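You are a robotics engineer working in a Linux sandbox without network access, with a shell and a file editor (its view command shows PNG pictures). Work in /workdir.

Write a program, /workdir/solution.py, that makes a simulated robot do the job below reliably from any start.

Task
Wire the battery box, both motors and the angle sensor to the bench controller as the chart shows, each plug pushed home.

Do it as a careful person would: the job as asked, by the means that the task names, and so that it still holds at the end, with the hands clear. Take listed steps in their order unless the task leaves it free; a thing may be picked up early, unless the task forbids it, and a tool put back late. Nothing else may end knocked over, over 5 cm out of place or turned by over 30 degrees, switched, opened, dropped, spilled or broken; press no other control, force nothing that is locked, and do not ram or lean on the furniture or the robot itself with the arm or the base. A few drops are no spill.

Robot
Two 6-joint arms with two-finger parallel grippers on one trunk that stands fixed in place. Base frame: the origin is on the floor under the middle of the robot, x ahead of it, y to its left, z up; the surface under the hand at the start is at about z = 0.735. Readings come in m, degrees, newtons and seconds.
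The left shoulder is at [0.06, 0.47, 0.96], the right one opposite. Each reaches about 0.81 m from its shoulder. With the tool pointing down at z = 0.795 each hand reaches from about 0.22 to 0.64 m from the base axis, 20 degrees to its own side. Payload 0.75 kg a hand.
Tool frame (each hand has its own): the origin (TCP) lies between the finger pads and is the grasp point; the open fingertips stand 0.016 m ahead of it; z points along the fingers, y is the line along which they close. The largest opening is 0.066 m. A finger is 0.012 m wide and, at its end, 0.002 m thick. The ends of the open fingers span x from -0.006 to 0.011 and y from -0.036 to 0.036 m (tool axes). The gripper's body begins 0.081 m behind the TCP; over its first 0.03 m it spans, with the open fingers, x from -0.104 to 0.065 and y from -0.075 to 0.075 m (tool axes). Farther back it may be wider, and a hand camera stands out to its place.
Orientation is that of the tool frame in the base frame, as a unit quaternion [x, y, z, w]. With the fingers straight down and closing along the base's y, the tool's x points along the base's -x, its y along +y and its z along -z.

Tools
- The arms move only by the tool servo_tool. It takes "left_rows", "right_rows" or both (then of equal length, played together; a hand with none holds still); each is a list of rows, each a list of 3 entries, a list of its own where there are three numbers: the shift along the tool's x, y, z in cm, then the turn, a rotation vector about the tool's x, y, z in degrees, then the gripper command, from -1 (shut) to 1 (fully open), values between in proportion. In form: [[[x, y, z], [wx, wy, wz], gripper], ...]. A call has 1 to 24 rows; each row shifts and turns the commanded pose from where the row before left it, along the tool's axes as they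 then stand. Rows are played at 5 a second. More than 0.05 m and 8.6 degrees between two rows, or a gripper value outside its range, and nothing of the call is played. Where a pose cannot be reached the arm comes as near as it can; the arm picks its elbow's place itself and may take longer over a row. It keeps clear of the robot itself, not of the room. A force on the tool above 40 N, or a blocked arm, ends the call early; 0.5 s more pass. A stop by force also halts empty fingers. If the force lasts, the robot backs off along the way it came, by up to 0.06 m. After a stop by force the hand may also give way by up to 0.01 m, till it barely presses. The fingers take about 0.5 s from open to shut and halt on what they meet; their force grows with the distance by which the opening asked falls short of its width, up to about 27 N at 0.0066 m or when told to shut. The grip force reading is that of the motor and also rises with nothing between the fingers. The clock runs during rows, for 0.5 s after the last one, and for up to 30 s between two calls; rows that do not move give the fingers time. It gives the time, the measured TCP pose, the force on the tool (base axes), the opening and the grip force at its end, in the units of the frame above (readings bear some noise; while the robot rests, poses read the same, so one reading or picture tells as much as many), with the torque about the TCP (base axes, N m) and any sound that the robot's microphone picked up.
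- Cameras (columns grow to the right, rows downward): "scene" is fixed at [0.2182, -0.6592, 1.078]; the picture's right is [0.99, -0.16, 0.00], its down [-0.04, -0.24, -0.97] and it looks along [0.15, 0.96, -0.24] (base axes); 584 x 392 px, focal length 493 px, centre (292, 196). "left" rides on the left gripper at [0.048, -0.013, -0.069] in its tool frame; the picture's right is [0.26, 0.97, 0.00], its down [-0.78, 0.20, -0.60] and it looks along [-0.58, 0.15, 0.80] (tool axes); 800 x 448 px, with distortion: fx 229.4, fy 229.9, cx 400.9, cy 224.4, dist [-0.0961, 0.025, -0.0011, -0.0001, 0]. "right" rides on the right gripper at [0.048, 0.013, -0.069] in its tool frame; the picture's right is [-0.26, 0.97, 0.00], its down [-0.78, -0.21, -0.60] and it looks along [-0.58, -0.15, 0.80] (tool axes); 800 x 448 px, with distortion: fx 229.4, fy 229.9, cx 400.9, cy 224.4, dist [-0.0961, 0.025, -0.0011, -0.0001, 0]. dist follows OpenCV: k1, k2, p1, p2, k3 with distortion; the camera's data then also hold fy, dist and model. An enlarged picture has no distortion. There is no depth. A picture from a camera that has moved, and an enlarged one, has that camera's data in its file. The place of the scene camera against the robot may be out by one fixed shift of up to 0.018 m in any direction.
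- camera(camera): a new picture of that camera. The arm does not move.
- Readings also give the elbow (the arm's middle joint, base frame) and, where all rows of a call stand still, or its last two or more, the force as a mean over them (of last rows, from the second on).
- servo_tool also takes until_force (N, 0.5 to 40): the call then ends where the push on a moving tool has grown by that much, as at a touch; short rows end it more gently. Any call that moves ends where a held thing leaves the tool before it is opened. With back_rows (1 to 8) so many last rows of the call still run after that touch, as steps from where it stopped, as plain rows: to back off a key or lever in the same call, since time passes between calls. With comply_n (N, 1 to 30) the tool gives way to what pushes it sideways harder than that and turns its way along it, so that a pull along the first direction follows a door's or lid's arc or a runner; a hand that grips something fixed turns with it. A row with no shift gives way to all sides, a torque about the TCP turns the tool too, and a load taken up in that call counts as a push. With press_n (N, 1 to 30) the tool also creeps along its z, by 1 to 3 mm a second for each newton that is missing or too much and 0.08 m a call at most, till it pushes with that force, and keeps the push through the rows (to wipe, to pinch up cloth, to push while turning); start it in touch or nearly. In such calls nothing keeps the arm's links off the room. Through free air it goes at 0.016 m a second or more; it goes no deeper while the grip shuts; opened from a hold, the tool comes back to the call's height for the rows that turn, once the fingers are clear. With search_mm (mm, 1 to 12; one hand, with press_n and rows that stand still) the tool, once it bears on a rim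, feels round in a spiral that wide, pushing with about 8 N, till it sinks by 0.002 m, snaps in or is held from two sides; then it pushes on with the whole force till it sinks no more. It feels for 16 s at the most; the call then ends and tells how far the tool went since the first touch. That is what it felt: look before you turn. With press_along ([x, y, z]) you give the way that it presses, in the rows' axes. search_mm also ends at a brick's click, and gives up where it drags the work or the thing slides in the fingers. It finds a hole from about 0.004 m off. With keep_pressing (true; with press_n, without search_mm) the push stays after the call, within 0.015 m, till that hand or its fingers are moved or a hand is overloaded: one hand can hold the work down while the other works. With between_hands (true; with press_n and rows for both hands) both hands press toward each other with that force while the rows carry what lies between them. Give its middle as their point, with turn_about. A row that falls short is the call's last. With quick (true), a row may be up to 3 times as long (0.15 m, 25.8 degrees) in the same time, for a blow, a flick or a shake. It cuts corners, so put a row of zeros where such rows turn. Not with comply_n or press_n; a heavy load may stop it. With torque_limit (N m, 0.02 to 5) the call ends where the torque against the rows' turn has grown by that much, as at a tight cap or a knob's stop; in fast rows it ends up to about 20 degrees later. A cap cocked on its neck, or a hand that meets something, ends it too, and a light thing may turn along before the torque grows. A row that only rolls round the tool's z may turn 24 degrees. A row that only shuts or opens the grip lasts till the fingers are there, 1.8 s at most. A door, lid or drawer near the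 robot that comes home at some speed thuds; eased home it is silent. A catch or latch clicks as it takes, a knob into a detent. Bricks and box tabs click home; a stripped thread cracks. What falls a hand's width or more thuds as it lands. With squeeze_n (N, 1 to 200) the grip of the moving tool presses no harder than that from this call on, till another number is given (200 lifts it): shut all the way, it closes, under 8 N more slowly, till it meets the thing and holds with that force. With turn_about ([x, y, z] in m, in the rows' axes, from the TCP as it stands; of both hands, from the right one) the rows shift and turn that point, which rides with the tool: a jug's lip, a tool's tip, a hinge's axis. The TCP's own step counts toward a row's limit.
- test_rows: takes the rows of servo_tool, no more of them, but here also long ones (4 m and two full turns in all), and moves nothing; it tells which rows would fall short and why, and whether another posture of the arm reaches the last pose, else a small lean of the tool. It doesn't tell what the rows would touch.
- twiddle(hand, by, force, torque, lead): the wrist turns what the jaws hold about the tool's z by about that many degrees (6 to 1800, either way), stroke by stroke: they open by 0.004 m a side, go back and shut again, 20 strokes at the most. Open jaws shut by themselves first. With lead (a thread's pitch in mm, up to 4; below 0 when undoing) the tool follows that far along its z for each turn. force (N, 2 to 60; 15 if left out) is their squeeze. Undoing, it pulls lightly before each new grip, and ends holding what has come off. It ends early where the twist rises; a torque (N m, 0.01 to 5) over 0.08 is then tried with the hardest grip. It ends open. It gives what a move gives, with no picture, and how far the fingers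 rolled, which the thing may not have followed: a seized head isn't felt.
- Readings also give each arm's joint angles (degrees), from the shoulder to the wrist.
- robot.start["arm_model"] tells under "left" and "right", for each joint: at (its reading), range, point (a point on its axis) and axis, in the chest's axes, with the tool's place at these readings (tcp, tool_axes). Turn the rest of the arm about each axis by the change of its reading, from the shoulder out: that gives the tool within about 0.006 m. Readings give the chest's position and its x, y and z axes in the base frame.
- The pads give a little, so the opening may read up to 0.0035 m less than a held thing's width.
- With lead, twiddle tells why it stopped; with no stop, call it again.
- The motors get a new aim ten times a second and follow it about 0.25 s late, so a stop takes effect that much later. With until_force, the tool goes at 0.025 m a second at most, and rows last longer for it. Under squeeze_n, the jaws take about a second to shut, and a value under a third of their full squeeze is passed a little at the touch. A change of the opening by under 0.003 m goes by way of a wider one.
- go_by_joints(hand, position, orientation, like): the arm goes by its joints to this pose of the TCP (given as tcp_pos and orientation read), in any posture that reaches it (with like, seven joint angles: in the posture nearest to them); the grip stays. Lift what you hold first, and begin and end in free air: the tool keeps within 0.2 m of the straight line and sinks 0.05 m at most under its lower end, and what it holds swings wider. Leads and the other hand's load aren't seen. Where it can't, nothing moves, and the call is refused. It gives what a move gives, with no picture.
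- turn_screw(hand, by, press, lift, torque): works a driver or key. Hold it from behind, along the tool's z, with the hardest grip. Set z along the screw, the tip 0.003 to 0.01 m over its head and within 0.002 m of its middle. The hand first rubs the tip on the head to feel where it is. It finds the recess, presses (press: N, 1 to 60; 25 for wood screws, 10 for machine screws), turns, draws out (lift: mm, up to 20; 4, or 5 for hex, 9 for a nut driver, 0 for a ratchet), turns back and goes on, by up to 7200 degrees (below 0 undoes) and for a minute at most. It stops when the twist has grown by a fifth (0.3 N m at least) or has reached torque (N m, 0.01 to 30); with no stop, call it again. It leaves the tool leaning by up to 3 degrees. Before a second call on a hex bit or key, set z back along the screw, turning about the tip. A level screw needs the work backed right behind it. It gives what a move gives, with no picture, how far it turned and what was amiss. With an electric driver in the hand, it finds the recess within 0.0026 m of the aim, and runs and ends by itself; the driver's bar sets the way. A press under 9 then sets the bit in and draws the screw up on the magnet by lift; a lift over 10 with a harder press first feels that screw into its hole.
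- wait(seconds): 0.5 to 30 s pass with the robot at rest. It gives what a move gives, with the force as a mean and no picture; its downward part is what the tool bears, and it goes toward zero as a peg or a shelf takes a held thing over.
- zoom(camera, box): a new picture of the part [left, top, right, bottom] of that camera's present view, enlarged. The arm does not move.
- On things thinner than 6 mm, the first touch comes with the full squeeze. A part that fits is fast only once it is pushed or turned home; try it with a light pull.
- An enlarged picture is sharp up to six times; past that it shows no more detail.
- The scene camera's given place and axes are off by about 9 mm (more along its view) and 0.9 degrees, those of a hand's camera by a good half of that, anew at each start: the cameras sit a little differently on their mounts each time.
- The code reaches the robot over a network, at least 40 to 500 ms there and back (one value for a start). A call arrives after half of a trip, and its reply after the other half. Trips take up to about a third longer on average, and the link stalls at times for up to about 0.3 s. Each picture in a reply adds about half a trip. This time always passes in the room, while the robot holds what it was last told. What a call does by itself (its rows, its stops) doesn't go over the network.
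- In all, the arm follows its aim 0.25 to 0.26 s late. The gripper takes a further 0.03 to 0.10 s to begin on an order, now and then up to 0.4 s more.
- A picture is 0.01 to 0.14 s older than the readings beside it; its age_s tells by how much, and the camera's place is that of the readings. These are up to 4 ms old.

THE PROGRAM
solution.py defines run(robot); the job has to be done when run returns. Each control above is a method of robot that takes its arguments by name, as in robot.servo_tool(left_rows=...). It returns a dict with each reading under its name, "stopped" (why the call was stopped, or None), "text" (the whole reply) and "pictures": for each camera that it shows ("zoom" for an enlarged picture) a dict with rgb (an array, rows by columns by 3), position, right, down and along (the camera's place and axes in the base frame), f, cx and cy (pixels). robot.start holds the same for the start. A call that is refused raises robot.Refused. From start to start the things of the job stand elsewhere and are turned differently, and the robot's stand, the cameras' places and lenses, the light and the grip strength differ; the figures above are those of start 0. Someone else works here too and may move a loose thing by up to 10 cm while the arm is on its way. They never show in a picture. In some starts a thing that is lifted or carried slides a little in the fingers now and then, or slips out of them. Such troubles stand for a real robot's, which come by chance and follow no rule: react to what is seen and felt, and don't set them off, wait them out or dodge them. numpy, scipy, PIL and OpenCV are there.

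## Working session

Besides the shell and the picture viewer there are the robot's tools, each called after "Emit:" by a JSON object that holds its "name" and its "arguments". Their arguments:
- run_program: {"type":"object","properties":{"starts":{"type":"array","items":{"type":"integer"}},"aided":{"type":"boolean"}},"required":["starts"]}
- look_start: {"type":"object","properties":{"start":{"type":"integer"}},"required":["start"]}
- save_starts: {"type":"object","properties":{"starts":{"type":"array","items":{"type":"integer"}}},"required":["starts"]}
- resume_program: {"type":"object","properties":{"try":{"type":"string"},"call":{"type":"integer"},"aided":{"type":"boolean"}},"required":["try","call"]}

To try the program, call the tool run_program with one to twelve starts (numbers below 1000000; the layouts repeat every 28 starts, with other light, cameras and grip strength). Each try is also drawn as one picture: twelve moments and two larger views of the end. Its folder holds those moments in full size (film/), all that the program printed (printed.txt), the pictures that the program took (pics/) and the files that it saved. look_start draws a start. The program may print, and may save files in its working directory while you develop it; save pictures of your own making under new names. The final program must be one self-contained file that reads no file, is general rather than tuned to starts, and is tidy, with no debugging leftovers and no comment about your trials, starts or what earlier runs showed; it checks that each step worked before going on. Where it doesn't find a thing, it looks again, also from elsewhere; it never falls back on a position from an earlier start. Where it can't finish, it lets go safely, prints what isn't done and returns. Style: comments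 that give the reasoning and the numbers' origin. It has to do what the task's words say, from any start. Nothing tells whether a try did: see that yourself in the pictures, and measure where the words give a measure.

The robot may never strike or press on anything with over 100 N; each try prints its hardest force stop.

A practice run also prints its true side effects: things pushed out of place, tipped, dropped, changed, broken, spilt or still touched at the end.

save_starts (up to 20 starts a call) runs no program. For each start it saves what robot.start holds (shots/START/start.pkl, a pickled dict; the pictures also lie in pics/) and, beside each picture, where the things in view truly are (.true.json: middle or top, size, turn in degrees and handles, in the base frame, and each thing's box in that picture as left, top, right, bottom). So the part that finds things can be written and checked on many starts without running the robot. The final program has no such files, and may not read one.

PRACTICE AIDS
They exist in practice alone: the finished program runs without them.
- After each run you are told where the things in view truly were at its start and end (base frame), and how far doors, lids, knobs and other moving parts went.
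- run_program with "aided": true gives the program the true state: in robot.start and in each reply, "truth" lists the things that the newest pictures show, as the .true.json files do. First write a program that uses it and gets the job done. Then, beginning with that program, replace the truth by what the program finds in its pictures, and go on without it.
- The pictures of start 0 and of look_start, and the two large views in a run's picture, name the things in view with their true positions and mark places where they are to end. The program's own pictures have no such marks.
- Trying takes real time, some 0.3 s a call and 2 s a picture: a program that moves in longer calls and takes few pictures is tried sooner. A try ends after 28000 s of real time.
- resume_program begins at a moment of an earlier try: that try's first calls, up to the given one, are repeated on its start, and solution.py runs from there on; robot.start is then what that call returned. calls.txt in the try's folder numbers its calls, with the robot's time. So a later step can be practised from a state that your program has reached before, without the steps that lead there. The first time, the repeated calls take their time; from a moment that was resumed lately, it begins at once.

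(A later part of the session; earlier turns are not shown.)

Emit:
{"name": "run_program", "arguments": {"starts": [0], "aided": true}}

```text
start 0: the program ran to its end; ended at 632 s after 346 calls; force stops 0; side effects: none; picture: runs/014_start0/film.png
truly, at the start (base frame, m): red lead middle [0.343, 0.463, 0.738]; red plug middle [0.456, 0.483, 0.742], turned -107.0 degrees; red plug middle [0.425, 0.384, 0.742], turned -107.0 degrees; yellow lead middle [0.251, 0.174, 0.738]; yellow plug middle [0.362, 0.208, 0.742], turned -99.0 degrees; yellow plug middle [0.345, 0.106, 0.742], turned -99.0 degrees; blue lead middle [0.328, 0.069, 0.742]; blue plug middle [0.44, 0.021, 0.742], turned -82.0 degrees; blue plug middle [0.425, 0.124, 0.742], turned -82.0 degrees; green lead middle [0.239, -0.086, 0.738]; green plug middle [0.355, -0.089, 0.742], turned -65.0 degrees; green plug middle [0.311, 0.005, 0.742], turned -65.0 degrees; wiring chart middle [0.733, 0.064, 0.868], turned -89.0 degrees; fork post middle [0.354, 0.605, 0.8], turned -90.0 degrees
truly, at the end (base frame, m): red lead middle [0.374, 0.292, 0.751]; red plug middle [0.47, 0.385, 0.765], turned -90.0 degrees; red plug middle [0.47, 0.2, 0.765], turned -91.0 degrees; yellow lead middle [0.371, 0.211, 0.749]; yellow plug middle [0.471, 0.285, 0.765], turned -90.0 degrees; yellow plug middle [0.471, 0.132, 0.766], turned -91.0 degrees; blue lead middle [0.378, 0.06, 0.751]; blue plug middle [0.471, -0.055, 0.765], turned -91.0 degrees; blue plug middle [0.471, 0.165, 0.765], turned -87.0 degrees; green lead middle [0.374, -0.063, 0.75]; green plug middle [0.471, -0.155, 0.765], turned -90.0 degrees; green plug middle [0.471, 0.03, 0.766], turned -90.0 degrees
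Home: ['2', 'A', 'B', 'PWR', 'angle sensor', 'battery box', 'catch motor', 'winch motor']
```

```bash
cd /workdir/runs/014_start0; grep -v "press " log.txt | grep -v "find_plug\|sight/\|grip/\|  row "
```

```text
[2]   find_mount: 59/66 change [ 2.   2.5 -4.8  0.   0.1 -0. ]
[4]   find_mount: 57/65 change [ 2.1  0.6 -8.7  0.3  0.1 -0.2]
[6]   find_row/row: 384/385 change [-12.2   1.1  10.8  -1.6   0.2  -0.5]
[8]   find_row/row: 519/525 change [-6.2 -3.2  4.6  2.8 -2.4  0.9]
[9]   survey/row: 405/406 change [ 1.  -0.7  2.3 -0.3  0.5  0.3]
[10]   survey/row: 515/525 change [ 0.5  0.8  1.5  0.1 -0.1  0. ]
[18] survey -> red[[415 389 742]@-16, [444 491 742]@-16] yellow[[333 108 742]@-8, [348 211 742]@-9] blue[[430  22 742]@8, [413 127 742]@9] green[[346 -90 742]@26, [300   4 742]@26] cpu 11
[18] connect [430  22 742]@8 catch motor
[18] pick right blue [430  22 742]@8 0.489
[27]   width 0.0153 held off [0.3 0.  1.  0.  0.1 0. ] F [1.7 3.1 0.3]
[29] insert right catch motor
[49]    ! None ['heard: snap']
[52]   pushed True [ 1.   0.  -0.4  0.1 -0.2  0.4] q [ 53.2  48.6  74.  -33.3  44.7  74.3]
[57]   survey/row: 393/394 change [ 1.7 -0.1  1.3 -0.4 -0.2 -0.3]
[58]   survey/row: 481/496 change [ 1.5  0.6  5.5 -0.5  0.4 -0.3]
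[65] survey -> red[[416 391 742]@-16, [447 493 742]@-16] yellow[[334  90 742]@-14, [349 213 742]@-9] blue[[416 126 742]@16] green[[346 -85 742]@25, [300   5 742]@26] cpu 27
[65] connect [416 126 742]@16 A
[65] pick left blue [416 126 742]@16 0.349
[73]   width 0.015 held off [ 0.1  0.  -0.2  0.   0.1  0. ] F [-2.8  3.1  1.4]
[75] insert left A
[88]    ! None ['heard: snap']
[91]   pushed True [ 2.2  1.9 -1.8  0.4 -0.2  0.2] q [ 41.6  37.3  92.  -17.6  37.3  54.2]
[96]   survey/row: 365/372 change [-0.3  1.2  2.6  0.  -0.2  0.2]
[97]   survey/row: 445/466 change [ 0.9 -1.1  2.5 -0.1 -1.9  0.2]
[103] survey -> red[[424 385 742]@-17, [455 487 742]@-17] yellow[[351  93 742]@-18, [355 208 742]@-10] green[[350 -92 742]@25, [304   3 742]@26] cpu 42
[103] connect [351  93 742]@-18 B
[103] pick left yellow [351  93 742]@-18 0.209
[111]   width 0.0148 held off [ 0.1  0.   0.3  0.  -0.1  0. ] F [ 3.  -3.1  0. ]
[113]   CAGED
[113] lay_down left [380  73 742]@-30
[121]   survey/row: 370/373 change [-0.7  0.9  3.3  0.  -0.1  0.3]
[122]   survey/row: 444/459 change [ 0.8 -0.7  2.8 -0.1 -1.8  0.2]
[128] survey -> red[[424 385 742]@-17, [456 486 742]@-16] yellow[[377  72 742]@-21, [355 208 742]@-10] green[[350 -91 742]@25, [306   5 742]@25] cpu 54
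[128] connect [350 -91 742]@25 angle sensor
[128] pick right green [350 -91 742]@25 0.209
[136]   width 0.0147 held off [-0.8  0.  -0.6  0.   0.   0. ] F [-3.7 -4.6  1.7]
[138] insert right angle sensor
[152]    ! None ['heard: snap']
[155]   pushed True [ 1.1 -0.3 -0.6  0.1  0.   0.2] q [39.9 39.7 86.3 -8.8 44.2 46.1]
[160]   survey/row: 299/301 change [ 2.   0.5  1.6 -0.1  0.1 -0.3]
[161]   survey/row: 409/432 change [ 1.4  1.1  7.  -0.6 -1.   0.2]
[166] survey -> red[[425 385 742]@-16, [456 486 742]@-16] yellow[[378  71 742]@-20, [357 207 742]@-9] green[[315  -3 742]@57] cpu 69
[166] connect [315  -3 742]@57 2
[166] pick left green [315  -3 742]@57 0.209
[174]   width 0.015 held off [-0.9  0.   0.5  0.   0.1  0. ] F [ 1.4 -0.9  0.8]
[176] insert left 2
[189]    ! None ['heard: snap']
[192]   pushed True [ 0.4  0.2 -0.7 -0.3 -0.   0.1] q [50.6 57.9 50.2 -9.7 62.6 54.2]
[197]   survey/row: 278/283 change [ 2.6  1.   4.4  0.6  0.8 -0.4]
[198]   survey/row: 374/396 change [ 0.3  0.1  0.7  0.  -2.1  0.1]
[202] survey -> red[[424 384 742]@-16, [455 485 742]@-16] yellow[[379  69 742]@-20, [357 205 742]@-9] cpu 81
[202] connect [357 205 742]@-9 winch motor
[202] pick left yellow [357 205 742]@-9 0.140
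[210]   width 0.0149 held off [0.6 0.  0.5 0.  0.1 0. ] F [-0.8 -1.3  5.9]
[212] insert left winch motor
[225]    ! None ['heard: snap']
[228]   pushed True [-0.8  0.2  0.   0.   0.3  0.3] q [ 26.2  30.1 104.9  -5.   35.   29.8]
[233]   survey/row: 281/282 change [ 2.7  0.5  3.9  0.6  0.8 -0.5]
[234]   survey/row: 359/381 change [ 1.5  0.1  2.3 -0.4 -1.1  0.2]
[237] survey -> red[[420 388 742]@-16, [450 489 742]@-16] yellow[[376  78 742]@-48] cpu 93
[237] connect [420 388 742]@-16 PWR
[237] pick left red [420 388 742]@-16 0.140
[245]   width 0.0152 held off [-0.7  0.  -0.3  0.  -0.   0. ] F [-1.6  0.9  1.9]
[247] insert left PWR
[261]    ! None ['heard: snap']
[264]   pushed True [ 1.1 -0.  -1.  -0.3  0.1  0.2] q [36.4 36.6 92.3 -8.6 41.8 42.2]
[269]   survey/row: 247/251 change [ 3.   0.8  3.6  0.6  0.8 -0.5]
[270]   survey/row: 332/352 change [ 2.7 -0.3  2.6 -0.4 -0.6  0.1]
[272] survey -> red[[419 427 742]@44] yellow[[376  79 742]@-49] cpu 103
[272] connect [419 427 742]@44 battery box
[272] pick left red [419 427 742]@44 0.140
[280]   width 0.0149 held off [ 0.8  0.  -0.2  0.   0.2  0. ] F [2.5 0.1 3.5]
[282] insert left battery box
[296]    ! None ['heard: snap']
[299]   pushed True [ 0.2 -0.5 -0.1 -0.3 -0.2  0.2] q [ 12.5  26.2 112.6  -2.   31.   14.6]
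[304]   survey/row: 250/251 change [ 2.7  0.2  3.5  0.6  0.8 -0.5]
[305]   survey/row: 316/321 change [ 2.1 -0.1  1.6 -0.2 -0.4 -0. ]
[306] survey -> yellow[[376  79 742]@-49] cpu 112
[306] connect [376  79 742]@-49 B
[306] pick left yellow [376  79 742]@-49 0.209
[314]   width 0.0148 held off [-0.9  0.  -0.8  0.   0.5  0. ] F [-2.4  2.4  4.5]
[316] insert left B
[329]    ! None ['heard: snap']
[332]   pushed True [ 0.3 -0.5  0.1 -0.2 -0.  -0.1] q [42.3 42.4 80.3 -7.6 47.5 46.3]
[337]   survey/row: 213/215 change [ 2.4  0.1  3.1  0.6  0.9 -0.5]
[338]   survey/row: 280/285 change [ 1.1 -0.6  1.  -0.4 -0.6 -0.2]
[338] survey -> cpu 120
[339]   seated_plug/row: 86/91 change [ 1.5  3.6  0.2  0.1 -0.5 -0.1]
[339]   seated_plug/plug: 130/148 change [-0.  -0.3 -0.1 -0.1  0.2  0.5]
[339]   seated battery box [-0.  -0.3 -0.1 -0.1  0.2  0.5]
[340]   seated_plug/row: 149/151 change [ 1.8 -0.7  0.6 -0.5 -0.6 -0.2]
[340]   seated_plug/plug: 125/148 change [-0.2  0.3 -0.   0.9  1.3 -0.2]
[340]   seated PWR [-0.2  0.3 -0.   0.9  1.3 -0.2]
[341]   seated_plug/row: 107/112 change [-0.1  2.3  2.1  0.1 -0.3 -0.2]
[341]   seated_plug/plug: 129/148 change [-0.9 -0.1 -0.1  0.1  1.7  0.1]
[341]   seated winch motor [-0.9 -0.1 -0.1  0.1  1.7  0.1]
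[342]   seated_plug/row: 132/135 change [ 2.5 -0.2  2.4 -0.2 -0.6 -0.1]
[342]   seated_plug/plug: 120/148 change [ 0.1  0.1 -0.1 -0.   2.7 -0.4]
[342]   seated B [ 0.1  0.1 -0.1 -0.   2.7 -0.4]
[343]   seated_plug/row: 176/178 change [ 4.2  1.2  3.8  0.7  0.6 -0.6]
[343]   seated_plug/plug: 129/148 change [-0.2  0.3  0.   0.2  1.8 -0.3]
[343]   seated catch motor [-0.2  0.3  0.   0.2  1.8 -0.3]
[344]   seated_plug/row: 144/148 change [ 2.5 -0.3  2.7 -0.2 -0.5 -0.2]
[344]   seated_plug/plug: 103/148 change [-0.2 -1.1  0.  -0.7  2.9  2.6]
[344]   seated A [-0.2 -1.1  0.  -0.7  2.9  2.6]
[345]   seated_plug/row: 82/87 change [-0.8  2.1  4.   0.7  1.2 -0.4]
[345]   seated_plug/plug: 132/148 change [-0.1 -0.5 -0.2  0.5  1.7  0.1]
[345]   seated angle sensor [-0.1 -0.5 -0.2  0.5  1.7  0.1]
[346]   seated_plug/row: 143/151 change [ 2.8 -1.2  2.4 -0.4 -0.4 -0.2]
[346]   seated_plug/plug: 118/148 change [ 0.9 -0.3 -0.1 -0.5  3.9 -0.5]
[346]   seated 2 [ 0.9 -0.3 -0.1 -0.5  3.9 -0.5]
[346] end 128.532275082
```

View /workdir/runs/014_start0/film.png

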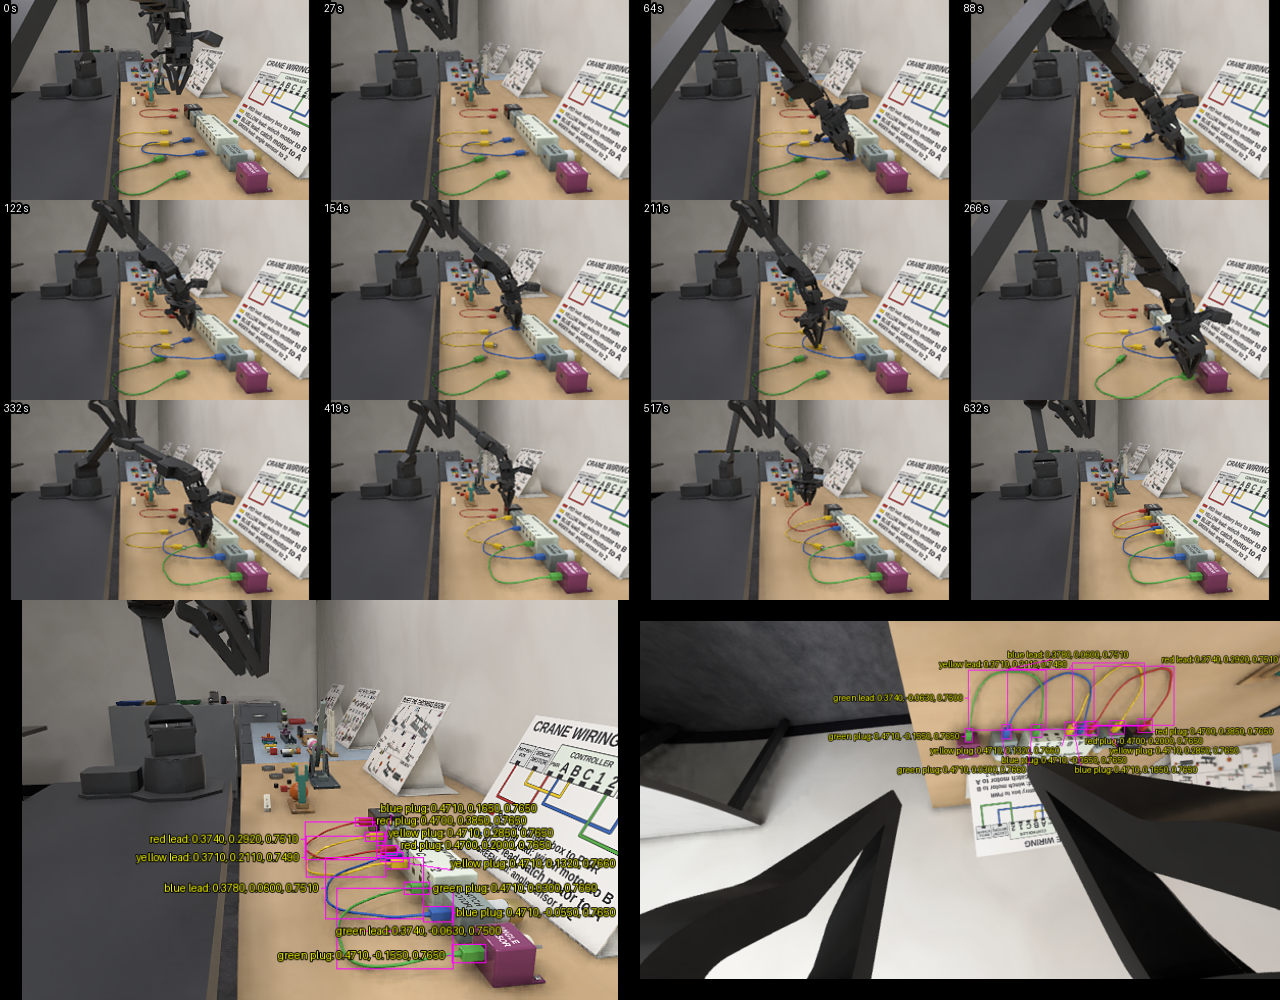

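Emit:
{"name": "run_program", "arguments": {"starts": [1,2,3,4,5,6,7,8,9,10,11,12], "aided": true}}

```text
start 1: the program ran to its end; ended at 1482 s after 652 calls; force stops 0; side effects: none; picture: runs/015_start1/film.png
truly, at the start (base frame, m): red lead middle [0.351, 0.349, 0.738]; red plug middle [0.466, 0.35, 0.742], turned -116.0 degrees; red plug middle [0.42, 0.257, 0.742], turned -116.0 degrees; yellow lead middle [0.347, -0.068, 0.74]; yellow plug middle [0.417, -0.01, 0.742], turned -65.0 degrees; yellow plug middle [0.461, -0.104, 0.742], turned -65.0 degrees; blue lead middle [0.347, 0.139, 0.738]; blue plug middle [0.416, 0.046, 0.742], turned -117.0 degrees; blue plug middle [0.464, 0.138, 0.742], turned -117.0 degrees; green lead middle [0.268, -0.093, 0.738]; green plug middle [0.357, -0.167, 0.742], turned -103.0 degrees; green plug middle [0.381, -0.065, 0.742], turned -103.0 degrees; fork post middle [0.404, 0.505, 0.8], turned -90.0 degrees; throwing ball middle [0.404, 0.577, 0.769], turned 90.0 degrees; wiring chart middle [0.748, 0.049, 0.868], turned -84.0 degrees; boom extension middle [0.316, 0.587, 0.744], turned -92.0 degrees
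truly, at the end (base frame, m): red lead middle [0.434, 0.167, 0.749]; red plug middle [0.519, 0.285, 0.765], turned -89.0 degrees; red plug middle [0.519, 0.1, 0.764], turned -88.0 degrees; yellow lead middle [0.436, 0.138, 0.75]; yellow plug middle [0.521, 0.185, 0.765], turned -90.0 degrees; yellow plug middle [0.521, 0.032, 0.766], turned -90.0 degrees; blue lead middle [0.439, -0.022, 0.749]; blue plug middle [0.521, -0.154, 0.765], turned -93.0 degrees; blue plug middle [0.521, 0.067, 0.765], turned -91.0 degrees; green lead middle [0.424, -0.162, 0.748]; green plug middle [0.521, -0.255, 0.764], turned -90.0 degrees; green plug middle [0.521, -0.07, 0.766], turned -91.0 degrees; fork post middle [0.404, 0.505, 0.8], turned -90.0 degrees
The plug has come out of socket angle sensor.
The plug has come out of socket PWR.
Trying again: the red plug does not lie where it was seen.
Trying again: socket angle sensor is not seen.
Trying again: socket angle sensor is not seen.
Trying again: no loose plug is to be seen.
Trying again: no loose plug is to be seen.
Trying again: no loose plug is to be seen.
Trying again: there is no place to lay the red plug down.
Trying again: no loose plug is to be seen.
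Trying again: there is no place to lay the green plug down.
Trying again: no loose plug is to be seen.
Trying again: there is no place to lay the green plug down.
Trying again: no loose plug is to be seen.
Trying again: no loose plug is to be seen.
Trying again: no loose plug is to be seen.
Trying again: there is no place to lay the red plug down.
Trying again: no loose plug is to be seen.
Trying again: no loose plug is to be seen.
Trying again: no loose plug is to be seen.
Trying again: there is no place to lay the red plug down.
Trying again: no loose plug is to be seen.
Trying again: no loose plug is to be seen.
Trying again: no loose plug is to be seen.
Trying again: there is no place to lay the green plug down.
Trying again: no loose plug is to be seen.
Trying again: no loose plug is to be seen.
Trying again: no loose plug is to be seen.
Trying again: there is no place to lay the red plug down.
Trying again: no loose plug is to be seen.
Trying again: no loose plug is to be seen.
Trying again: no loose plug is to be seen.
Home: ['2', 'A', 'B', 'battery box', 'catch motor', 'winch motor']

start 2: the program ran to its end; ended at 1891 s after 818 calls; force stops 0; side effects: none; picture: runs/015_start2/film.png
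truly, at the start (base frame, m): red lead middle [0.246, 0.214, 0.738]; red plug middle [0.317, 0.298, 0.742], turned -66.0 degrees; red plug middle [0.363, 0.207, 0.742], turned -70.0 degrees; yellow lead middle [0.28, -0.038, 0.738]; yellow plug middle [0.392, -0.005, 0.742], turned -100.0 degrees; yellow plug middle [0.373, -0.108, 0.742], turned -100.0 degrees; blue lead middle [0.314, 0.113, 0.738]; blue plug middle [0.411, 0.048, 0.742], turned -96.0 degrees; blue plug middle [0.424, 0.152, 0.742], turned -98.0 degrees; green lead middle [0.301, -0.175, 0.738]; green plug middle [0.36, -0.275, 0.742], turned -123.0 degrees; green plug middle [0.417, -0.188, 0.742], turned -123.0 degrees; fork post middle [0.354, 0.505, 0.8], turned -90.0 degrees
truly, at the end (base frame, m): red lead middle [0.406, 0.158, 0.752]; red plug middle [0.469, 0.285, 0.765], turned -89.0 degrees; red plug middle [0.469, 0.1, 0.765], turned -91.0 degrees; yellow lead middle [0.383, 0.08, 0.752]; yellow plug middle [0.471, 0.185, 0.765], turned -88.0 degrees; yellow plug middle [0.471, 0.032, 0.765], turned -89.0 degrees; blue lead middle [0.402, 0.014, 0.745]; blue plug middle [0.468, -0.109, 0.745], turned -157.0 degrees; blue plug middle [0.47, 0.067, 0.765], turned -94.0 degrees; green lead middle [0.374, -0.149, 0.749]; green plug middle [0.47, -0.254, 0.765], turned -94.0 degrees; green plug middle [0.471, -0.07, 0.765], turned -90.0 degrees; fork post middle [0.354, 0.505, 0.8], turned -90.0 degrees
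Trying again: the right arm was stopped: stopped in row 3 (right hand): the arm was blocked; the commanded pose is now the measured one.
Trying again: the plug in socket 2 is not seen.
Trying again: the left arm was stopped: stopped in row 3 (left hand): the arm was blocked; the commanded pose is now the measured one.
The plug has come out of socket PWR.
The plug has come out of socket 2.
Trying again: the red plug is not seen between the fingers.
Trying again: the fingers shut to 16.8 mm, which is not the width of the red plug.
Trying again: the right arm was stopped: stopped in row 3 (right hand): the arm was blocked; the commanded pose is now the measured one.
The plug has come out of socket catch motor.
Trying again: the red plug does not lie where it was seen.
Trying again: there is no place to lay the blue plug down.
Trying again: there is no place to lay the blue plug down.
Trying again: the red plug does not lie where it was seen.
Trying again: there is no place to lay the blue plug down.
Trying again: the red plug is not seen between the fingers.
Trying again: there is no place to lay the blue plug down.
Trying again: the red plug does not lie where it was seen.
Trying again: there is no place to lay the blue plug down.
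Trying again: there is no place to lay the blue plug down.
Trying again: there is no place to lay the blue plug down.
Trying again: no loose plug is to be seen.
Trying again: there is no place to lay the blue plug down.
Trying again: there is no place to lay the blue plug down.
Trying again: there is no place to lay the blue plug down.
Trying again: no loose plug is to be seen.
Trying again: there is no place to lay the blue plug down.
Trying again: there is no place to lay the blue plug down.
Trying again: there is no place to lay the blue plug down.
Trying again: no loose plug is to be seen.
Home: ['2', 'A', 'B', 'PWR', 'angle sensor', 'battery box', 'winch motor']

start 3: the program ran to its end; ended at 1894 s after 984 calls; force stops 1, the hardest at 47 N; side effects: none; picture: runs/015_start3/film.png
truly, at the start (base frame, m): red lead middle [0.323, 0.175, 0.738]; red plug middle [0.407, 0.252, 0.742], turned -76.0 degrees; red plug middle [0.436, 0.151, 0.742], turned -75.0 degrees; yellow lead middle [0.241, -0.024, 0.738]; yellow plug middle [0.321, 0.061, 0.742], turned -70.0 degrees; yellow plug middle [0.357, -0.037, 0.742], turned -70.0 degrees; blue lead middle [0.248, 0.152, 0.739]; blue plug middle [0.36, 0.106, 0.742], turned -92.0 degrees; blue plug middle [0.344, 0.203, 0.742], turned -92.0 degrees; green lead middle [0.285, -0.198, 0.738]; green plug middle [0.402, -0.198, 0.742], turned -64.0 degrees; green plug middle [0.356, -0.105, 0.742], turned -64.0 degrees; fork post middle [0.354, 0.555, 0.8], turned -90.0 degrees; wiring chart middle [0.707, 0.01, 0.868], turned -90.0 degrees
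truly, at the end (base frame, m): red lead middle [0.372, 0.249, 0.747]; red plug middle [0.47, 0.335, 0.765], turned -90.0 degrees; red plug middle [0.467, 0.151, 0.764], turned -92.0 degrees; yellow lead middle [0.392, 0.117, 0.752]; yellow plug middle [0.471, 0.235, 0.765], turned -89.0 degrees; yellow plug middle [0.471, 0.082, 0.765], turned -89.0 degrees; blue lead middle [0.388, 0.024, 0.75]; blue plug middle [0.471, -0.104, 0.766], turned -91.0 degrees; blue plug middle [0.47, 0.116, 0.765], turned -90.0 degrees; green lead middle [0.374, -0.113, 0.749]; green plug middle [0.471, -0.205, 0.765], turned -91.0 degrees; green plug middle [0.471, -0.02, 0.765], turned -90.0 degrees
The plug has come out of socket winch motor.
The plug has come out of socket A.
The plug has come out of socket PWR.
The plug has come out of socket B.
Trying again: the red plug does not lie where it was seen.
Trying again: socket A is not seen.
Trying again: there is no place to lay the red plug down.
The plug has come out of socket angle sensor.
Trying again: the left arm was stopped: stopped in row 3 (left hand): the arm was blocked; the commanded pose is now the measured one.
Trying again: there is no place to lay the yellow plug down.
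Trying again: the blue plug is not seen between the fingers.
Trying again: there is no place to lay the yellow plug down.
Trying again: the blue plug is not seen between the fingers.
Trying again: the blue plug does not go into socket A.
Trying again: there is no place to lay the yellow plug down.
Trying again: socket A is not seen.
Trying again: there is no place to lay the yellow plug down.
Trying again: the left arm was stopped: stopped in row 2 (left hand): the arm was blocked; the commanded pose is now the measured one.
Trying again: there is no place to lay the yellow plug down.
Trying again: there is no place to lay the yellow plug down.
Trying again: the blue plug does not lie where it was seen.
Trying again: there is no place to lay the yellow plug down.
Trying again: there is no place to lay the yellow plug down.
Trying again: no loose plug is to be seen.
Trying again: there is no place to lay the yellow plug down.
Trying again: there is no place to lay the yellow plug down.
Trying again: there is no place to lay the yellow plug down.
Trying again: no loose plug is to be seen.
Trying again: the left arm was stopped: stopped in row 3 (left hand): the force on the tool passed its limit at 47 N (the readings are from after the stop); the commanded pose is now the measured one.
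Trying again: no loose plug is to be seen.
Trying again: there is no place to lay the yellow plug down.
Home: ['2', 'PWR', 'battery box', 'catch motor']

start 4: the program ran to its end; ended at 2316 s after 1372 calls; force stops 0; side effects: none; picture: runs/015_start4/film.png
truly, at the start (base frame, m): red lead middle [0.384, 0.321, 0.738]; red plug middle [0.494, 0.356, 0.742], turned -100.0 degrees; red plug middle [0.476, 0.253, 0.742], turned -100.0 degrees; yellow lead middle [0.326, -0.067, 0.738]; yellow plug middle [0.435, -0.025, 0.742], turned -96.0 degrees; yellow plug middle [0.425, -0.129, 0.742], turned -96.0 degrees; blue lead middle [0.344, 0.111, 0.738]; blue plug middle [0.427, 0.03, 0.742], turned -108.0 degrees; blue plug middle [0.459, 0.129, 0.742], turned -108.0 degrees; green lead middle [0.377, -0.304, 0.738]; green plug middle [0.492, -0.322, 0.742], turned -72.0 degrees; green plug middle [0.46, -0.223, 0.742], turned -72.0 degrees; fork post middle [0.404, 0.505, 0.8], turned -90.0 degrees
truly, at the end (base frame, m): red lead middle [0.337, 0.163, 0.739]; red plug middle [0.433, 0.27, 0.742], turned -58.0 degrees; red plug middle [0.433, 0.088, 0.743], turned -93.0 degrees; yellow lead middle [0.42, 0.105, 0.749]; yellow plug middle [0.521, 0.184, 0.765], turned -88.0 degrees; yellow plug middle [0.52, 0.031, 0.765], turned -87.0 degrees; blue lead middle [0.429, -0.049, 0.748]; blue plug middle [0.521, -0.155, 0.765], turned -91.0 degrees; blue plug middle [0.521, 0.065, 0.764], turned -87.0 degrees; green lead middle [0.424, -0.163, 0.748]; green plug middle [0.521, -0.255, 0.765], turned -90.0 degrees; green plug middle [0.521, -0.07, 0.765], turned -89.0 degrees; fork post middle [0.404, 0.505, 0.8], turned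 -90.0 degrees
Trying again: the yellow plug is not seen between the fingers.
Trying again: socket A is not seen.
Trying again: socket PWR is not seen.
Trying again: socket battery box is not seen.
Trying again: socket PWR is not seen.
Trying again: socket battery box is not seen.
Trying again: socket A is not seen.
Trying again: the blue plug is not seen between the fingers.
Trying again: the yellow plug does not lie where it was seen.
Trying again: socket A is not seen.
Trying again: socket battery box is not seen.
Trying again: socket PWR is not seen.
Trying again: socket A is not seen.
Trying again: socket PWR is not seen.
Trying again: socket battery box is not seen.
Trying again: socket A is not seen.
Trying again: socket PWR is not seen.
Trying again: socket battery box is not seen.
Trying again: socket A is not seen.
Trying again: socket battery box is not seen.
Trying again: socket PWR is not seen.
Trying again: socket A is not seen.
Trying again: socket PWR is not seen.
Trying again: socket battery box is not seen.
Trying again: socket A is not seen.
Trying again: socket PWR is not seen.
Trying again: socket battery box is not seen.
Trying again: socket PWR is not seen.
Trying again: socket battery box is not seen.
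Trying again: the red plug does not go into socket PWR.
Trying again: socket battery box is not seen.
Trying again: socket PWR is not seen.
Home: ['2', 'A', 'B', 'angle sensor', 'catch motor', 'winch motor']

start 5: the program ran to its end; ended at 818 s after 474 calls; force stops 0; side effects: none; picture: runs/015_start5/film.png
truly, at the start (base frame, m): red lead middle [0.298, 0.149, 0.738]; red plug middle [0.395, 0.208, 0.742], turned -86.0 degrees; red plug middle [0.405, 0.105, 0.742], turned -86.0 degrees; yellow lead middle [0.294, -0.129, 0.739]; yellow plug middle [0.377, -0.048, 0.742], turned -71.0 degrees; yellow plug middle [0.409, -0.147, 0.742], turned -73.0 degrees; blue lead middle [0.258, 0.112, 0.739]; blue plug middle [0.361, 0.057, 0.742], turned -91.0 degrees; blue plug middle [0.363, 0.161, 0.742], turned -91.0 degrees; green lead middle [0.303, -0.158, 0.738]; green plug middle [0.4, -0.203, 0.742], turned -83.0 degrees; green plug middle [0.414, -0.097, 0.742], turned -83.0 degrees; fork post middle [0.354, 0.505, 0.8], turned -90.0 degrees
truly, at the end (base frame, m): red lead middle [0.374, 0.192, 0.749]; red plug middle [0.47, 0.285, 0.765], turned -90.0 degrees; red plug middle [0.469, 0.1, 0.765], turned -90.0 degrees; yellow lead middle [0.371, 0.11, 0.75]; yellow plug middle [0.471, 0.185, 0.765], turned -90.0 degrees; yellow plug middle [0.471, 0.033, 0.766], turned -91.0 degrees; blue lead middle [0.378, -0.035, 0.754]; blue plug middle [0.471, -0.154, 0.765], turned -92.0 degrees; blue plug middle [0.471, 0.066, 0.766], turned -88.0 degrees; green lead middle [0.374, -0.162, 0.748]; green plug middle [0.471, -0.255, 0.765], turned -90.0 degrees; green plug middle [0.471, -0.07, 0.765], turned -90.0 degrees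; fork post middle [0.354, 0.505, 0.8], turned -90.0 degrees
Trying again: a move of the left arm was refused: row 1 steps farther than a row can; nothing moved.
Trying again: the left arm was stopped: stopped in row 3 (left hand): the held thing left the tool; the commanded pose is now the measured one.
Trying again: no loose plug is to be seen.
Trying again: there is no place to lay the yellow plug down.
Trying again: there is no place to lay the yellow plug down.
Trying again: there is no place to lay the yellow plug down.
Trying again: no loose plug is to be seen.
Home: ['2', 'A', 'B', 'PWR', 'angle sensor', 'battery box', 'catch motor', 'winch motor']

start 6: the program ran to its end; ended at 996 s after 569 calls; force stops 1, the hardest at 45 N; side effects: none; picture: runs/015_start6/film.png
truly, at the start (base frame, m): red lead middle [0.313, 0.237, 0.738]; red plug middle [0.407, 0.304, 0.742], turned -82.0 degrees; red plug middle [0.422, 0.201, 0.742], turned -82.0 degrees; yellow lead middle [0.331, -0.077, 0.738]; yellow plug middle [0.44, -0.031, 0.742], turned -92.0 degrees; yellow plug middle [0.43, -0.134, 0.742], turned -94.0 degrees; blue lead middle [0.358, -0.021, 0.739]; blue plug middle [0.461, -0.076, 0.742], turned -93.0 degrees; blue plug middle [0.462, 0.027, 0.742], turned -91.0 degrees; green lead middle [0.253, -0.147, 0.738]; green plug middle [0.355, -0.199, 0.742], turned -90.0 degrees; green plug middle [0.36, -0.096, 0.742], turned -89.0 degrees; fork post middle [0.404, 0.505, 0.8], turned -90.0 degrees
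truly, at the end (base frame, m): red lead middle [0.424, 0.192, 0.749]; red plug middle [0.52, 0.285, 0.765], turned -90.0 degrees; red plug middle [0.519, 0.1, 0.765], turned -91.0 degrees; yellow lead middle [0.44, 0.078, 0.755]; yellow plug middle [0.521, 0.185, 0.765], turned -89.0 degrees; yellow plug middle [0.521, 0.032, 0.765], turned -89.0 degrees; blue lead middle [0.438, -0.028, 0.753]; blue plug middle [0.521, -0.155, 0.765], turned -91.0 degrees; blue plug middle [0.521, 0.067, 0.765], turned -92.0 degrees; green lead middle [0.423, -0.163, 0.749]; green plug middle [0.521, -0.255, 0.765], turned -91.0 degrees; green plug middle [0.521, -0.07, 0.766], turned -89.0 degrees; fork post middle [0.404, 0.505, 0.8], turned -90.0 degrees
Trying again: a move of the left arm was refused: row 1 steps farther than a row can; nothing moved.
Trying again: the blue plug is not seen between the fingers.
Trying again: the green plug is not seen between the fingers.
Trying again: the fingers shut to 0.0 mm, which is not the width of the yellow plug.
Trying again: the right arm was stopped: stopped in row 2 (right hand): the force on the tool passed its limit at 45 N (the readings are from after the stop); the commanded pose is now the measured one.
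The plug has come out of socket A.
The plug has come out of socket B.
Trying again: no loose plug is to be seen.
Trying again: no loose plug is to be seen.
Trying again: no loose plug is to be seen.
Home: ['2', 'A', 'B', 'PWR', 'angle sensor', 'battery box', 'catch motor', 'winch motor']

start 7: the program ran to its end; ended at 622 s after 427 calls; force stops 0; side effects: none; picture: runs/015_start7/film.png
truly, at the start (base frame, m): red lead middle [0.265, 0.284, 0.738]; red plug middle [0.374, 0.317, 0.742], turned -95.0 degrees; red plug middle [0.36, 0.229, 0.742], turned -94.0 degrees; yellow lead middle [0.283, -0.111, 0.738]; yellow plug middle [0.357, -0.021, 0.742], turned -67.0 degrees; yellow plug middle [0.399, -0.117, 0.742], turned -67.0 degrees; blue lead middle [0.282, 0.15, 0.738]; blue plug middle [0.339, 0.051, 0.742], turned -122.0 degrees; blue plug middle [0.399, 0.136, 0.742], turned -125.0 degrees; green lead middle [0.287, -0.284, 0.738]; green plug middle [0.398, -0.319, 0.742], turned -81.0 degrees; green plug middle [0.381, -0.216, 0.742], turned -81.0 degrees; fork post middle [0.354, 0.505, 0.8], turned -90.0 degrees; wiring chart middle [0.727, 0.022, 0.868], turned -101.0 degrees
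truly, at the end (base frame, m): red lead middle [0.374, 0.194, 0.748]; red plug middle [0.47, 0.285, 0.765], turned -91.0 degrees; red plug middle [0.469, 0.1, 0.765], turned -91.0 degrees; yellow lead middle [0.406, 0.058, 0.755]; yellow plug middle [0.471, 0.185, 0.765], turned -89.0 degrees; yellow plug middle [0.471, 0.032, 0.765], turned -89.0 degrees; blue lead middle [0.379, -0.038, 0.753]; blue plug middle [0.471, -0.155, 0.765], turned -90.0 degrees; blue plug middle [0.471, 0.066, 0.766], turned -91.0 degrees; green lead middle [0.391, -0.126, 0.754]; green plug middle [0.471, -0.254, 0.765], turned -93.0 degrees; green plug middle [0.471, -0.07, 0.765], turned -91.0 degrees; fork post middle [0.354, 0.505, 0.8], turned -90.0 degrees
Trying again: the yellow plug does not lie where it was seen.
The plug has come out of socket catch motor.
Home: ['2', 'A', 'B', 'PWR', 'angle sensor', 'battery box', 'catch motor', 'winch motor']

start 8: the program ran to its end; ended at 998 s after 476 calls; force stops 0; side effects: none; picture: runs/015_start8/film.png
truly, at the start (base frame, m): red lead middle [0.356, 0.291, 0.738]; red plug middle [0.47, 0.284, 0.742], turned -120.0 degrees; red plug middle [0.418, 0.194, 0.742], turned -120.0 degrees; yellow lead middle [0.372, -0.102, 0.738]; yellow plug middle [0.474, -0.046, 0.742], turned -88.0 degrees; yellow plug middle [0.478, -0.15, 0.742], turned -88.0 degrees; blue lead middle [0.328, 0.062, 0.738]; blue plug middle [0.436, 0.019, 0.742], turned -85.0 degrees; blue plug middle [0.427, 0.123, 0.742], turned -85.0 degrees; green lead middle [0.381, -0.24, 0.738]; green plug middle [0.487, -0.287, 0.742], turned -87.0 degrees; green plug middle [0.482, -0.183, 0.742], turned -88.0 degrees; fork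 post middle [0.404, 0.505, 0.8], turned -90.0 degrees
truly, at the end (base frame, m): red lead middle [0.424, 0.194, 0.749]; red plug middle [0.52, 0.285, 0.765], turned -90.0 degrees; red plug middle [0.52, 0.1, 0.765], turned -91.0 degrees; yellow lead middle [0.423, 0.099, 0.751]; yellow plug middle [0.521, 0.185, 0.765], turned -89.0 degrees; yellow plug middle [0.521, 0.032, 0.765], turned -91.0 degrees; blue lead middle [0.43, -0.045, 0.75]; blue plug middle [0.521, -0.155, 0.765], turned -90.0 degrees; blue plug middle [0.521, 0.066, 0.765], turned -90.0 degrees; green lead middle [0.423, -0.162, 0.748]; green plug middle [0.521, -0.255, 0.765], turned -91.0 degrees; green plug middle [0.521, -0.07, 0.765], turned -90.0 degrees; fork post middle [0.404, 0.505, 0.8], turned -90.0 degrees
Trying again: the blue plug is not seen between the fingers.
The plug has come out of socket B.
Trying again: the blue plug is not seen between the fingers.
Home: ['2', 'A', 'B', 'PWR', 'angle sensor', 'battery box', 'catch motor', 'winch motor']

start 9: the program ran to its end; ended at 750 s after 474 calls; force stops 0; side effects: none; picture: runs/015_start9/film.png
truly, at the start (base frame, m): red lead middle [0.33, 0.32, 0.738]; red plug middle [0.438, 0.359, 0.742], turned -97.0 degrees; red plug middle [0.425, 0.256, 0.742], turned -97.0 degrees; yellow lead middle [0.284, -0.036, 0.738]; yellow plug middle [0.4, -0.036, 0.742], turned -117.0 degrees; yellow plug middle [0.354, -0.129, 0.742], turned -117.0 degrees; blue lead middle [0.26, 0.049, 0.739]; blue plug middle [0.373, 0.022, 0.742], turned -76.0 degrees; blue plug middle [0.35, 0.124, 0.742], turned -77.0 degrees; green lead middle [0.314, -0.184, 0.738]; green plug middle [0.389, -0.272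, 0.742], turned -114.0 degrees; green plug middle [0.432, -0.177, 0.742], turned -114.0 degrees; fork post middle [0.354, 0.505, 0.8], turned -90.0 degrees; wiring chart middle [0.707, 0.018, 0.868], turned -96.0 degrees
truly, at the end (base frame, m): red lead middle [0.374, 0.193, 0.749]; red plug middle [0.47, 0.285, 0.765], turned -90.0 degrees; red plug middle [0.469, 0.1, 0.765], turned -91.0 degrees; yellow lead middle [0.371, 0.108, 0.75]; yellow plug middle [0.471, 0.185, 0.765], turned -90.0 degrees; yellow plug middle [0.471, 0.032, 0.765], turned -90.0 degrees; blue lead middle [0.383, -0.028, 0.755]; blue plug middle [0.471, -0.155, 0.766], turned -90.0 degrees; blue plug middle [0.471, 0.067, 0.766], turned -93.0 degrees; green lead middle [0.373, -0.16, 0.75]; green plug middle [0.471, -0.255, 0.765], turned -89.0 degrees; green plug middle [0.471, -0.07, 0.765], turned -90.0 degrees; fork post middle [0.354, 0.505, 0.8], turned -90.0 degrees
Trying again: the left arm was stopped: out of reach.
While drawing back, the left arm was stopped: out of reach.
The plug has come out of socket 2.
Trying again: the plug in socket angle sensor is not seen.
Home: ['2', 'A', 'B', 'PWR', 'angle sensor', 'battery box', 'catch motor', 'winch motor']

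start 10: the program ran to its end; ended at 1754 s after 969 calls; force stops 0; side effects: none; picture: runs/015_start10/film.png
truly, at the start (base frame, m): red lead middle [0.306, 0.272, 0.738]; red plug middle [0.429, 0.258, 0.742], turned -121.0 degrees; red plug middle [0.354, 0.176, 0.742], turned -121.0 degrees; yellow lead middle [0.336, -0.013, 0.738]; yellow plug middle [0.44, 0.039, 0.742], turned -90.0 degrees; yellow plug middle [0.44, -0.065, 0.742], turned -90.0 degrees; blue lead middle [0.344, 0.154, 0.738]; blue plug middle [0.45, 0.107, 0.742], turned -88.0 degrees; blue plug middle [0.446, 0.211, 0.742], turned -88.0 degrees; green lead middle [0.284, -0.197, 0.738]; green plug middle [0.4, -0.206, 0.742], turned -68.0 degrees; green plug middle [0.36, -0.11, 0.742], turned -68.0 degrees; fork post middle [0.404, 0.555, 0.8], turned -90.0 degrees; throwing ball middle [0.404, 0.627, 0.769], turned 90.0 degrees; boom extension middle [0.317, 0.637, 0.744], turned -92.0 degrees
truly, at the end (base frame, m): red lead middle [0.427, 0.229, 0.75]; red plug middle [0.52, 0.335, 0.765], turned -89.0 degrees; red plug middle [0.518, 0.15, 0.766], turned -90.0 degrees; yellow lead middle [0.423, 0.142, 0.752]; yellow plug middle [0.521, 0.235, 0.765], turned -90.0 degrees; yellow plug middle [0.521, 0.083, 0.765], turned -92.0 degrees; blue lead middle [0.427, 0.104, 0.75]; blue plug middle [0.414, -0.055, 0.744], turned -163.0 degrees; blue plug middle [0.519, 0.118, 0.764], turned -95.0 degrees; green lead middle [0.424, -0.108, 0.748]; green plug middle [0.521, -0.205, 0.765], turned -91.0 degrees; green plug middle [0.521, -0.02, 0.765], turned -89.0 degrees
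Trying again: the blue plug is not seen between the fingers.
Trying again: the blue plug is not seen between the fingers.
Trying again: the green plug does not lie where it was seen.
Trying again: the blue plug is not seen between the fingers.
Trying again: the left arm was stopped: stopped in row 6 (left hand): the arm was blocked; the commanded pose is now the measured one.
The plug has come out of socket winch motor.
The plug has come out of socket B.
The plug has come out of socket PWR.
Trying again: the red plug is not seen between the fingers.
Trying again: the red plug is not seen between the fingers.
Trying again: the red plug is not seen between the fingers.
Trying again: a pose is out of reach of the right arm.
Trying again: the blue plug has slid too far in the fingers.
Trying again: the red plug does not lie where it was seen.
Trying again: the blue plug is not seen between the fingers.
Trying again: the red plug does not lie where it was seen.
Trying again: the blue plug is not seen between the fingers.
Trying again: the left arm was stopped: stopped in row 3 (left hand): the arm was blocked; the commanded pose is now the measured one.
Trying again: the blue plug is not seen between the fingers.
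Trying again: the blue plug is not seen between the fingers.
Trying again: the blue plug is not seen between the fingers.
Trying again: the blue plug is not seen between the fingers.
Trying again: the blue plug does not lie where it was seen.
Trying again: the blue plug is not seen between the fingers.
Trying again: the blue plug is not seen between the fingers.
Trying again: the blue plug is not seen between the fingers.
Trying again: the blue plug is not seen between the fingers.
Trying again: the blue plug is not seen between the fingers.
Trying again: the blue plug is not seen between the fingers.
Trying again: the blue plug is not seen between the fingers.
Home: ['2', 'A', 'B', 'PWR', 'angle sensor', 'battery box', 'winch motor']

start 11: the program ran to its end; ended at 935 s after 498 calls; force stops 1, the hardest at 40 N; side effects: none; picture: runs/015_start11/film.png
truly, at the start (base frame, m): red lead middle [0.309, 0.369, 0.738]; red plug middle [0.412, 0.42, 0.742], turned -91.0 degrees; red plug middle [0.411, 0.316, 0.742], turned -91.0 degrees; yellow lead middle [0.334, 0.08, 0.738]; yellow plug middle [0.433, 0.14, 0.742], turned -88.0 degrees; yellow plug middle [0.442, 0.036, 0.742], turned -86.0 degrees; blue lead middle [0.267, 0.055, 0.739]; blue plug middle [0.346, -0.022, 0.742], turned -105.0 degrees; blue plug middle [0.385, 0.063, 0.742], turned -111.0 degrees; green lead middle [0.283, -0.233, 0.738]; green plug middle [0.398, -0.243, 0.742], turned -68.0 degrees; green plug middle [0.36, -0.147, 0.742], turned -68.0 degrees; fork post middle [0.354, 0.555, 0.8], turned -90.0 degrees
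truly, at the end (base frame, m): red lead middle [0.374, 0.243, 0.748]; red plug middle [0.469, 0.335, 0.764], turned -90.0 degrees; red plug middle [0.469, 0.15, 0.765], turned -90.0 degrees; yellow lead middle [0.392, 0.145, 0.753]; yellow plug middle [0.471, 0.235, 0.765], turned -90.0 degrees; yellow plug middle [0.471, 0.081, 0.764], turned -88.0 degrees; blue lead middle [0.385, 0.017, 0.757]; blue plug middle [0.471, -0.103, 0.765], turned -94.0 degrees; blue plug middle [0.471, 0.116, 0.765], turned -88.0 degrees; green lead middle [0.373, -0.113, 0.75]; green plug middle [0.471, -0.205, 0.765], turned -90.0 degrees; green plug middle [0.471, -0.019, 0.765], turned -91.0 degrees
Trying again: the blue plug is not seen between the fingers.
Trying again: the right arm was stopped: stopped in row 3 (right hand): the arm was blocked; the commanded pose is now the measured one.
The plug has come out of socket 2.
Trying again: the right arm was stopped: stopped in row 1 (right hand): the force on the tool passed its limit at 40 N (the readings are from after the stop); the commanded pose is now the measured one.
Trying again: the right arm was stopped: stopped in row 1 (right hand): the held thing left the tool; the commanded pose is now the measured one.
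Home: ['2', 'A', 'B', 'PWR', 'angle sensor', 'battery box', 'catch motor', 'winch motor']

start 12: the program ran to its end; ended at 671 s after 380 calls; force stops 0; side effects: none; picture: runs/015_start12/film.png
truly, at the start (base frame, m): red lead middle [0.334, 0.389, 0.738]; red plug middle [0.447, 0.411, 0.742], turned -106.0 degrees; red plug middle [0.418, 0.311, 0.742], turned -106.0 degrees; yellow lead middle [0.374, -0.061, 0.738]; yellow plug middle [0.462, 0.015, 0.742], turned -76.0 degrees; yellow plug middle [0.488, -0.085, 0.742], turned -76.0 degrees; blue lead middle [0.36, 0.129, 0.738]; blue plug middle [0.474, 0.108, 0.742], turned -74.0 degrees; blue plug middle [0.446, 0.208, 0.742], turned -74.0 degrees; green lead middle [0.34, -0.182, 0.738]; green plug middle [0.412, -0.273, 0.742], turned -115.0 degrees; green plug middle [0.456, -0.179, 0.742], turned -115.0 degrees
truly, at the end (base frame, m): red lead middle [0.438, 0.209, 0.753]; red plug middle [0.519, 0.334, 0.765], turned -87.0 degrees; red plug middle [0.519, 0.15, 0.765], turned -89.0 degrees; yellow lead middle [0.421, 0.158, 0.749]; yellow plug middle [0.521, 0.235, 0.765], turned -90.0 degrees; yellow plug middle [0.521, 0.082, 0.764], turned -90.0 degrees; blue lead middle [0.436, 0.022, 0.75]; blue plug middle [0.521, -0.105, 0.765], turned -90.0 degrees; blue plug middle [0.521, 0.116, 0.765], turned -90.0 degrees; green lead middle [0.424, -0.113, 0.748]; green plug middle [0.521, -0.205, 0.765], turned -90.0 degrees; green plug middle [0.52, -0.02, 0.766], turned -90.0 degrees
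Home: ['2', 'A', 'B', 'PWR', 'angle sensor', 'battery box', 'catch motor', 'winch motor']
```

```bash
cd /workdir/runs; cat > ../dev/brief.sh <<'E'
grep -v "press \|find_plug\|sight/\|grip/\|  row \|survey/row\|seated_plug/\|find_mount\|heard: snap\|TROUBLE in connect\| pick \| insert \|  width" $1/log.txt | sed 's/ 742\]/]/g; s/; the commanded pose is now the measured one//g; s/\[.stopped in row.*//' | cut -c1-${2:-170}
E
sh ../dev/brief.sh 015_start1 | grep -v "survey ->" | head -32; grep "survey/row" 015_start1/log.txt | head -24
```

```text
[6]   find_row/row: 372/380 change [-18.9 -32.3  18.1  -2.6   1.    3.6]
[8]   find_row/row: 483/490 change [22.6 12.7 -2.  -1.9  2.9 -8.6]
[18] connect [417 257]@-26 PWR
[45]   pushed True [ 0.5 -0.  -1.2  0.1  0.4  0.4] q [39.4 58.4 49.2 -4.7 68.2 48.3]
[58] connect [473 324]@46 battery box
[84]   pushed True [ 1.1  0.1 -0.6 -0.1 -0.3 -0.1] q [22.8 36.6 93.1 -7.2 40.1 34.2]
[96] connect [ 354 -170 ]@-14 angle sensor
[124]   pushed True [ 1.1 -0.7 -0.7 -0.1 -0.  -0.2] q [26.5 36.8 92.3 -6.2 37.8 36. ]
[137] connect [531 101]@-0 PWR
[154] connect [391 -79]@51 angle sensor
[172] lay_down right [ 437 -256 ]@-1
[195] connect [422 -12]@25 winch motor
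[206] lay_down right [363 -12]@30
[222] connect [419  41]@-28 catch motor
[232] lay_down left [438 -39]@-30
[248] connect [471 129]@-7 A
[276]   pushed True [ 1.5  0.7 -0.4 -0.2  0.1  0. ] q [43.1 60.2 45.9 -9.6 65.5 53.4]
[286] connect [442 -34]@-36 catch motor
[314]   pushed True [ 1.  -0.3  0.   0.1 -0.1 -0.3] q [ 38.7  43.2  82.2 -19.8  37.9  58.8]
[323] connect [ 445 -245 ]@-5 angle sensor
[341] lay_down right [ 437 -257 ]@-1
[358] connect [364 -13]@36 winch motor
[383]   pushed True [-0.2 -0.1  0.1 -0.1  0.  -0.3] q [32.3 46.7 72.4 -4.3 56.  41.8]
[392] connect [444 -53]@-54 B
[426]   pushed True [ 0.1 -0.2  0.  -0.   0.2  0.2] q [ 49.1  59.6  50.7 -25.6  55.7  69.2]
[433] connect [ 446 -244 ]@-5 2
[461]   pushed True [ 1.4 -0.7 -1.   0.2  0.1 -0.2] q [42.5 58.7 47.9 -4.6 63.5 49.7]
[494] connect [536  92]@2 PWR
[505] connect [ 535 -282 ]@-178 angle sensor
[521] connect [ 530 -266 ]@0 angle sensor
[547] connect [535  92]@2 PWR
[575] connect [534 104]@-1 PWR
[9]   survey/row: 365/401 change [-0.2  0.3  1.2 -0.2  0.2  0.3]
[10]   survey/row: 447/481 change [ 2.6  0.3  2.  -0.   0.  -0.2]
[50]   survey/row: 399/438 change [0.3 0.6 3.7 0.2 0.7 0.2]
[51]   survey/row: 456/471 change [ 1.9  0.5  0.4 -0.3  0.  -0.2]
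[89]   survey/row: 389/404 change [ 0.9 -0.5  4.2  0.1  0.7  0.1]
[90]   survey/row: 440/455 change [ 2.6  0.2  1.4 -0.2  0.2 -0.1]
[129]   survey/row: 354/364 change [ 2.1 -1.6  0.2 -0.  -0.3  0.1]
[130]   survey/row: 283/419 change [ 2.2 13.6 -0.9  1.8  0.3 -2.5]
[143]   survey/row: 203/208 change [-0.6 -0.1  0.2  0.1 -0.   0.1]
[145]   survey/row: 271/286 change [ 0.9  0.9  0.5  0.1  0.3 -0.1]
[181]   survey/row: 126/132 change [ 0.4 -0.5 -2.1  0.1  0.2  0.2]
[183]   survey/row: 169/169 change [ 0.6  1.1  1.5  0.3  0.1 -0.2]
[214]   survey/row: 297/308 change [ 1.1 -2.5  0.4 -0.1 -0.2  0.2]
[215]   survey/row: 313/328 change [ 3.5  3.3  2.1 -0.4  0.3 -0.2]
[240]   survey/row: 344/353 change [ 3.  -3.2  4.8  0.6  0.4  0. ]
[241]   survey/row: 362/382 change [ 2.3  0.8  0.5 -0.  -0.1 -0.2]
[281]   survey/row: 337/345 change [ 2.  -2.7  4.8  0.7  0.6  0. ]
[282]   survey/row: 346/365 change [ 0.8  1.   0.6  0.1 -0.  -0.1]
[319]   survey/row: 300/310 change [ 2.3 -1.8 -0.1  0.2 -0.3  0.4]
[320]   survey/row: 305/325 change [ 1.  -0.3  1.5  0.1 -0.2 -0.1]
[350]   survey/row: 167/170 change [ 0.  -0.6  0.3  0.3  0.1  0.2]
[352]   survey/row: 200/213 change [ 0.2  0.9  1.2  0.2 -0.1 -0. ]
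[388]   survey/row: 263/273 change [ 1.7 -1.3  0.7 -0.  -0.4  0.4]
[389]   survey/row: 259/275 change [ 2.   0.8  0.9 -0.2 -0.  -0. ]
```

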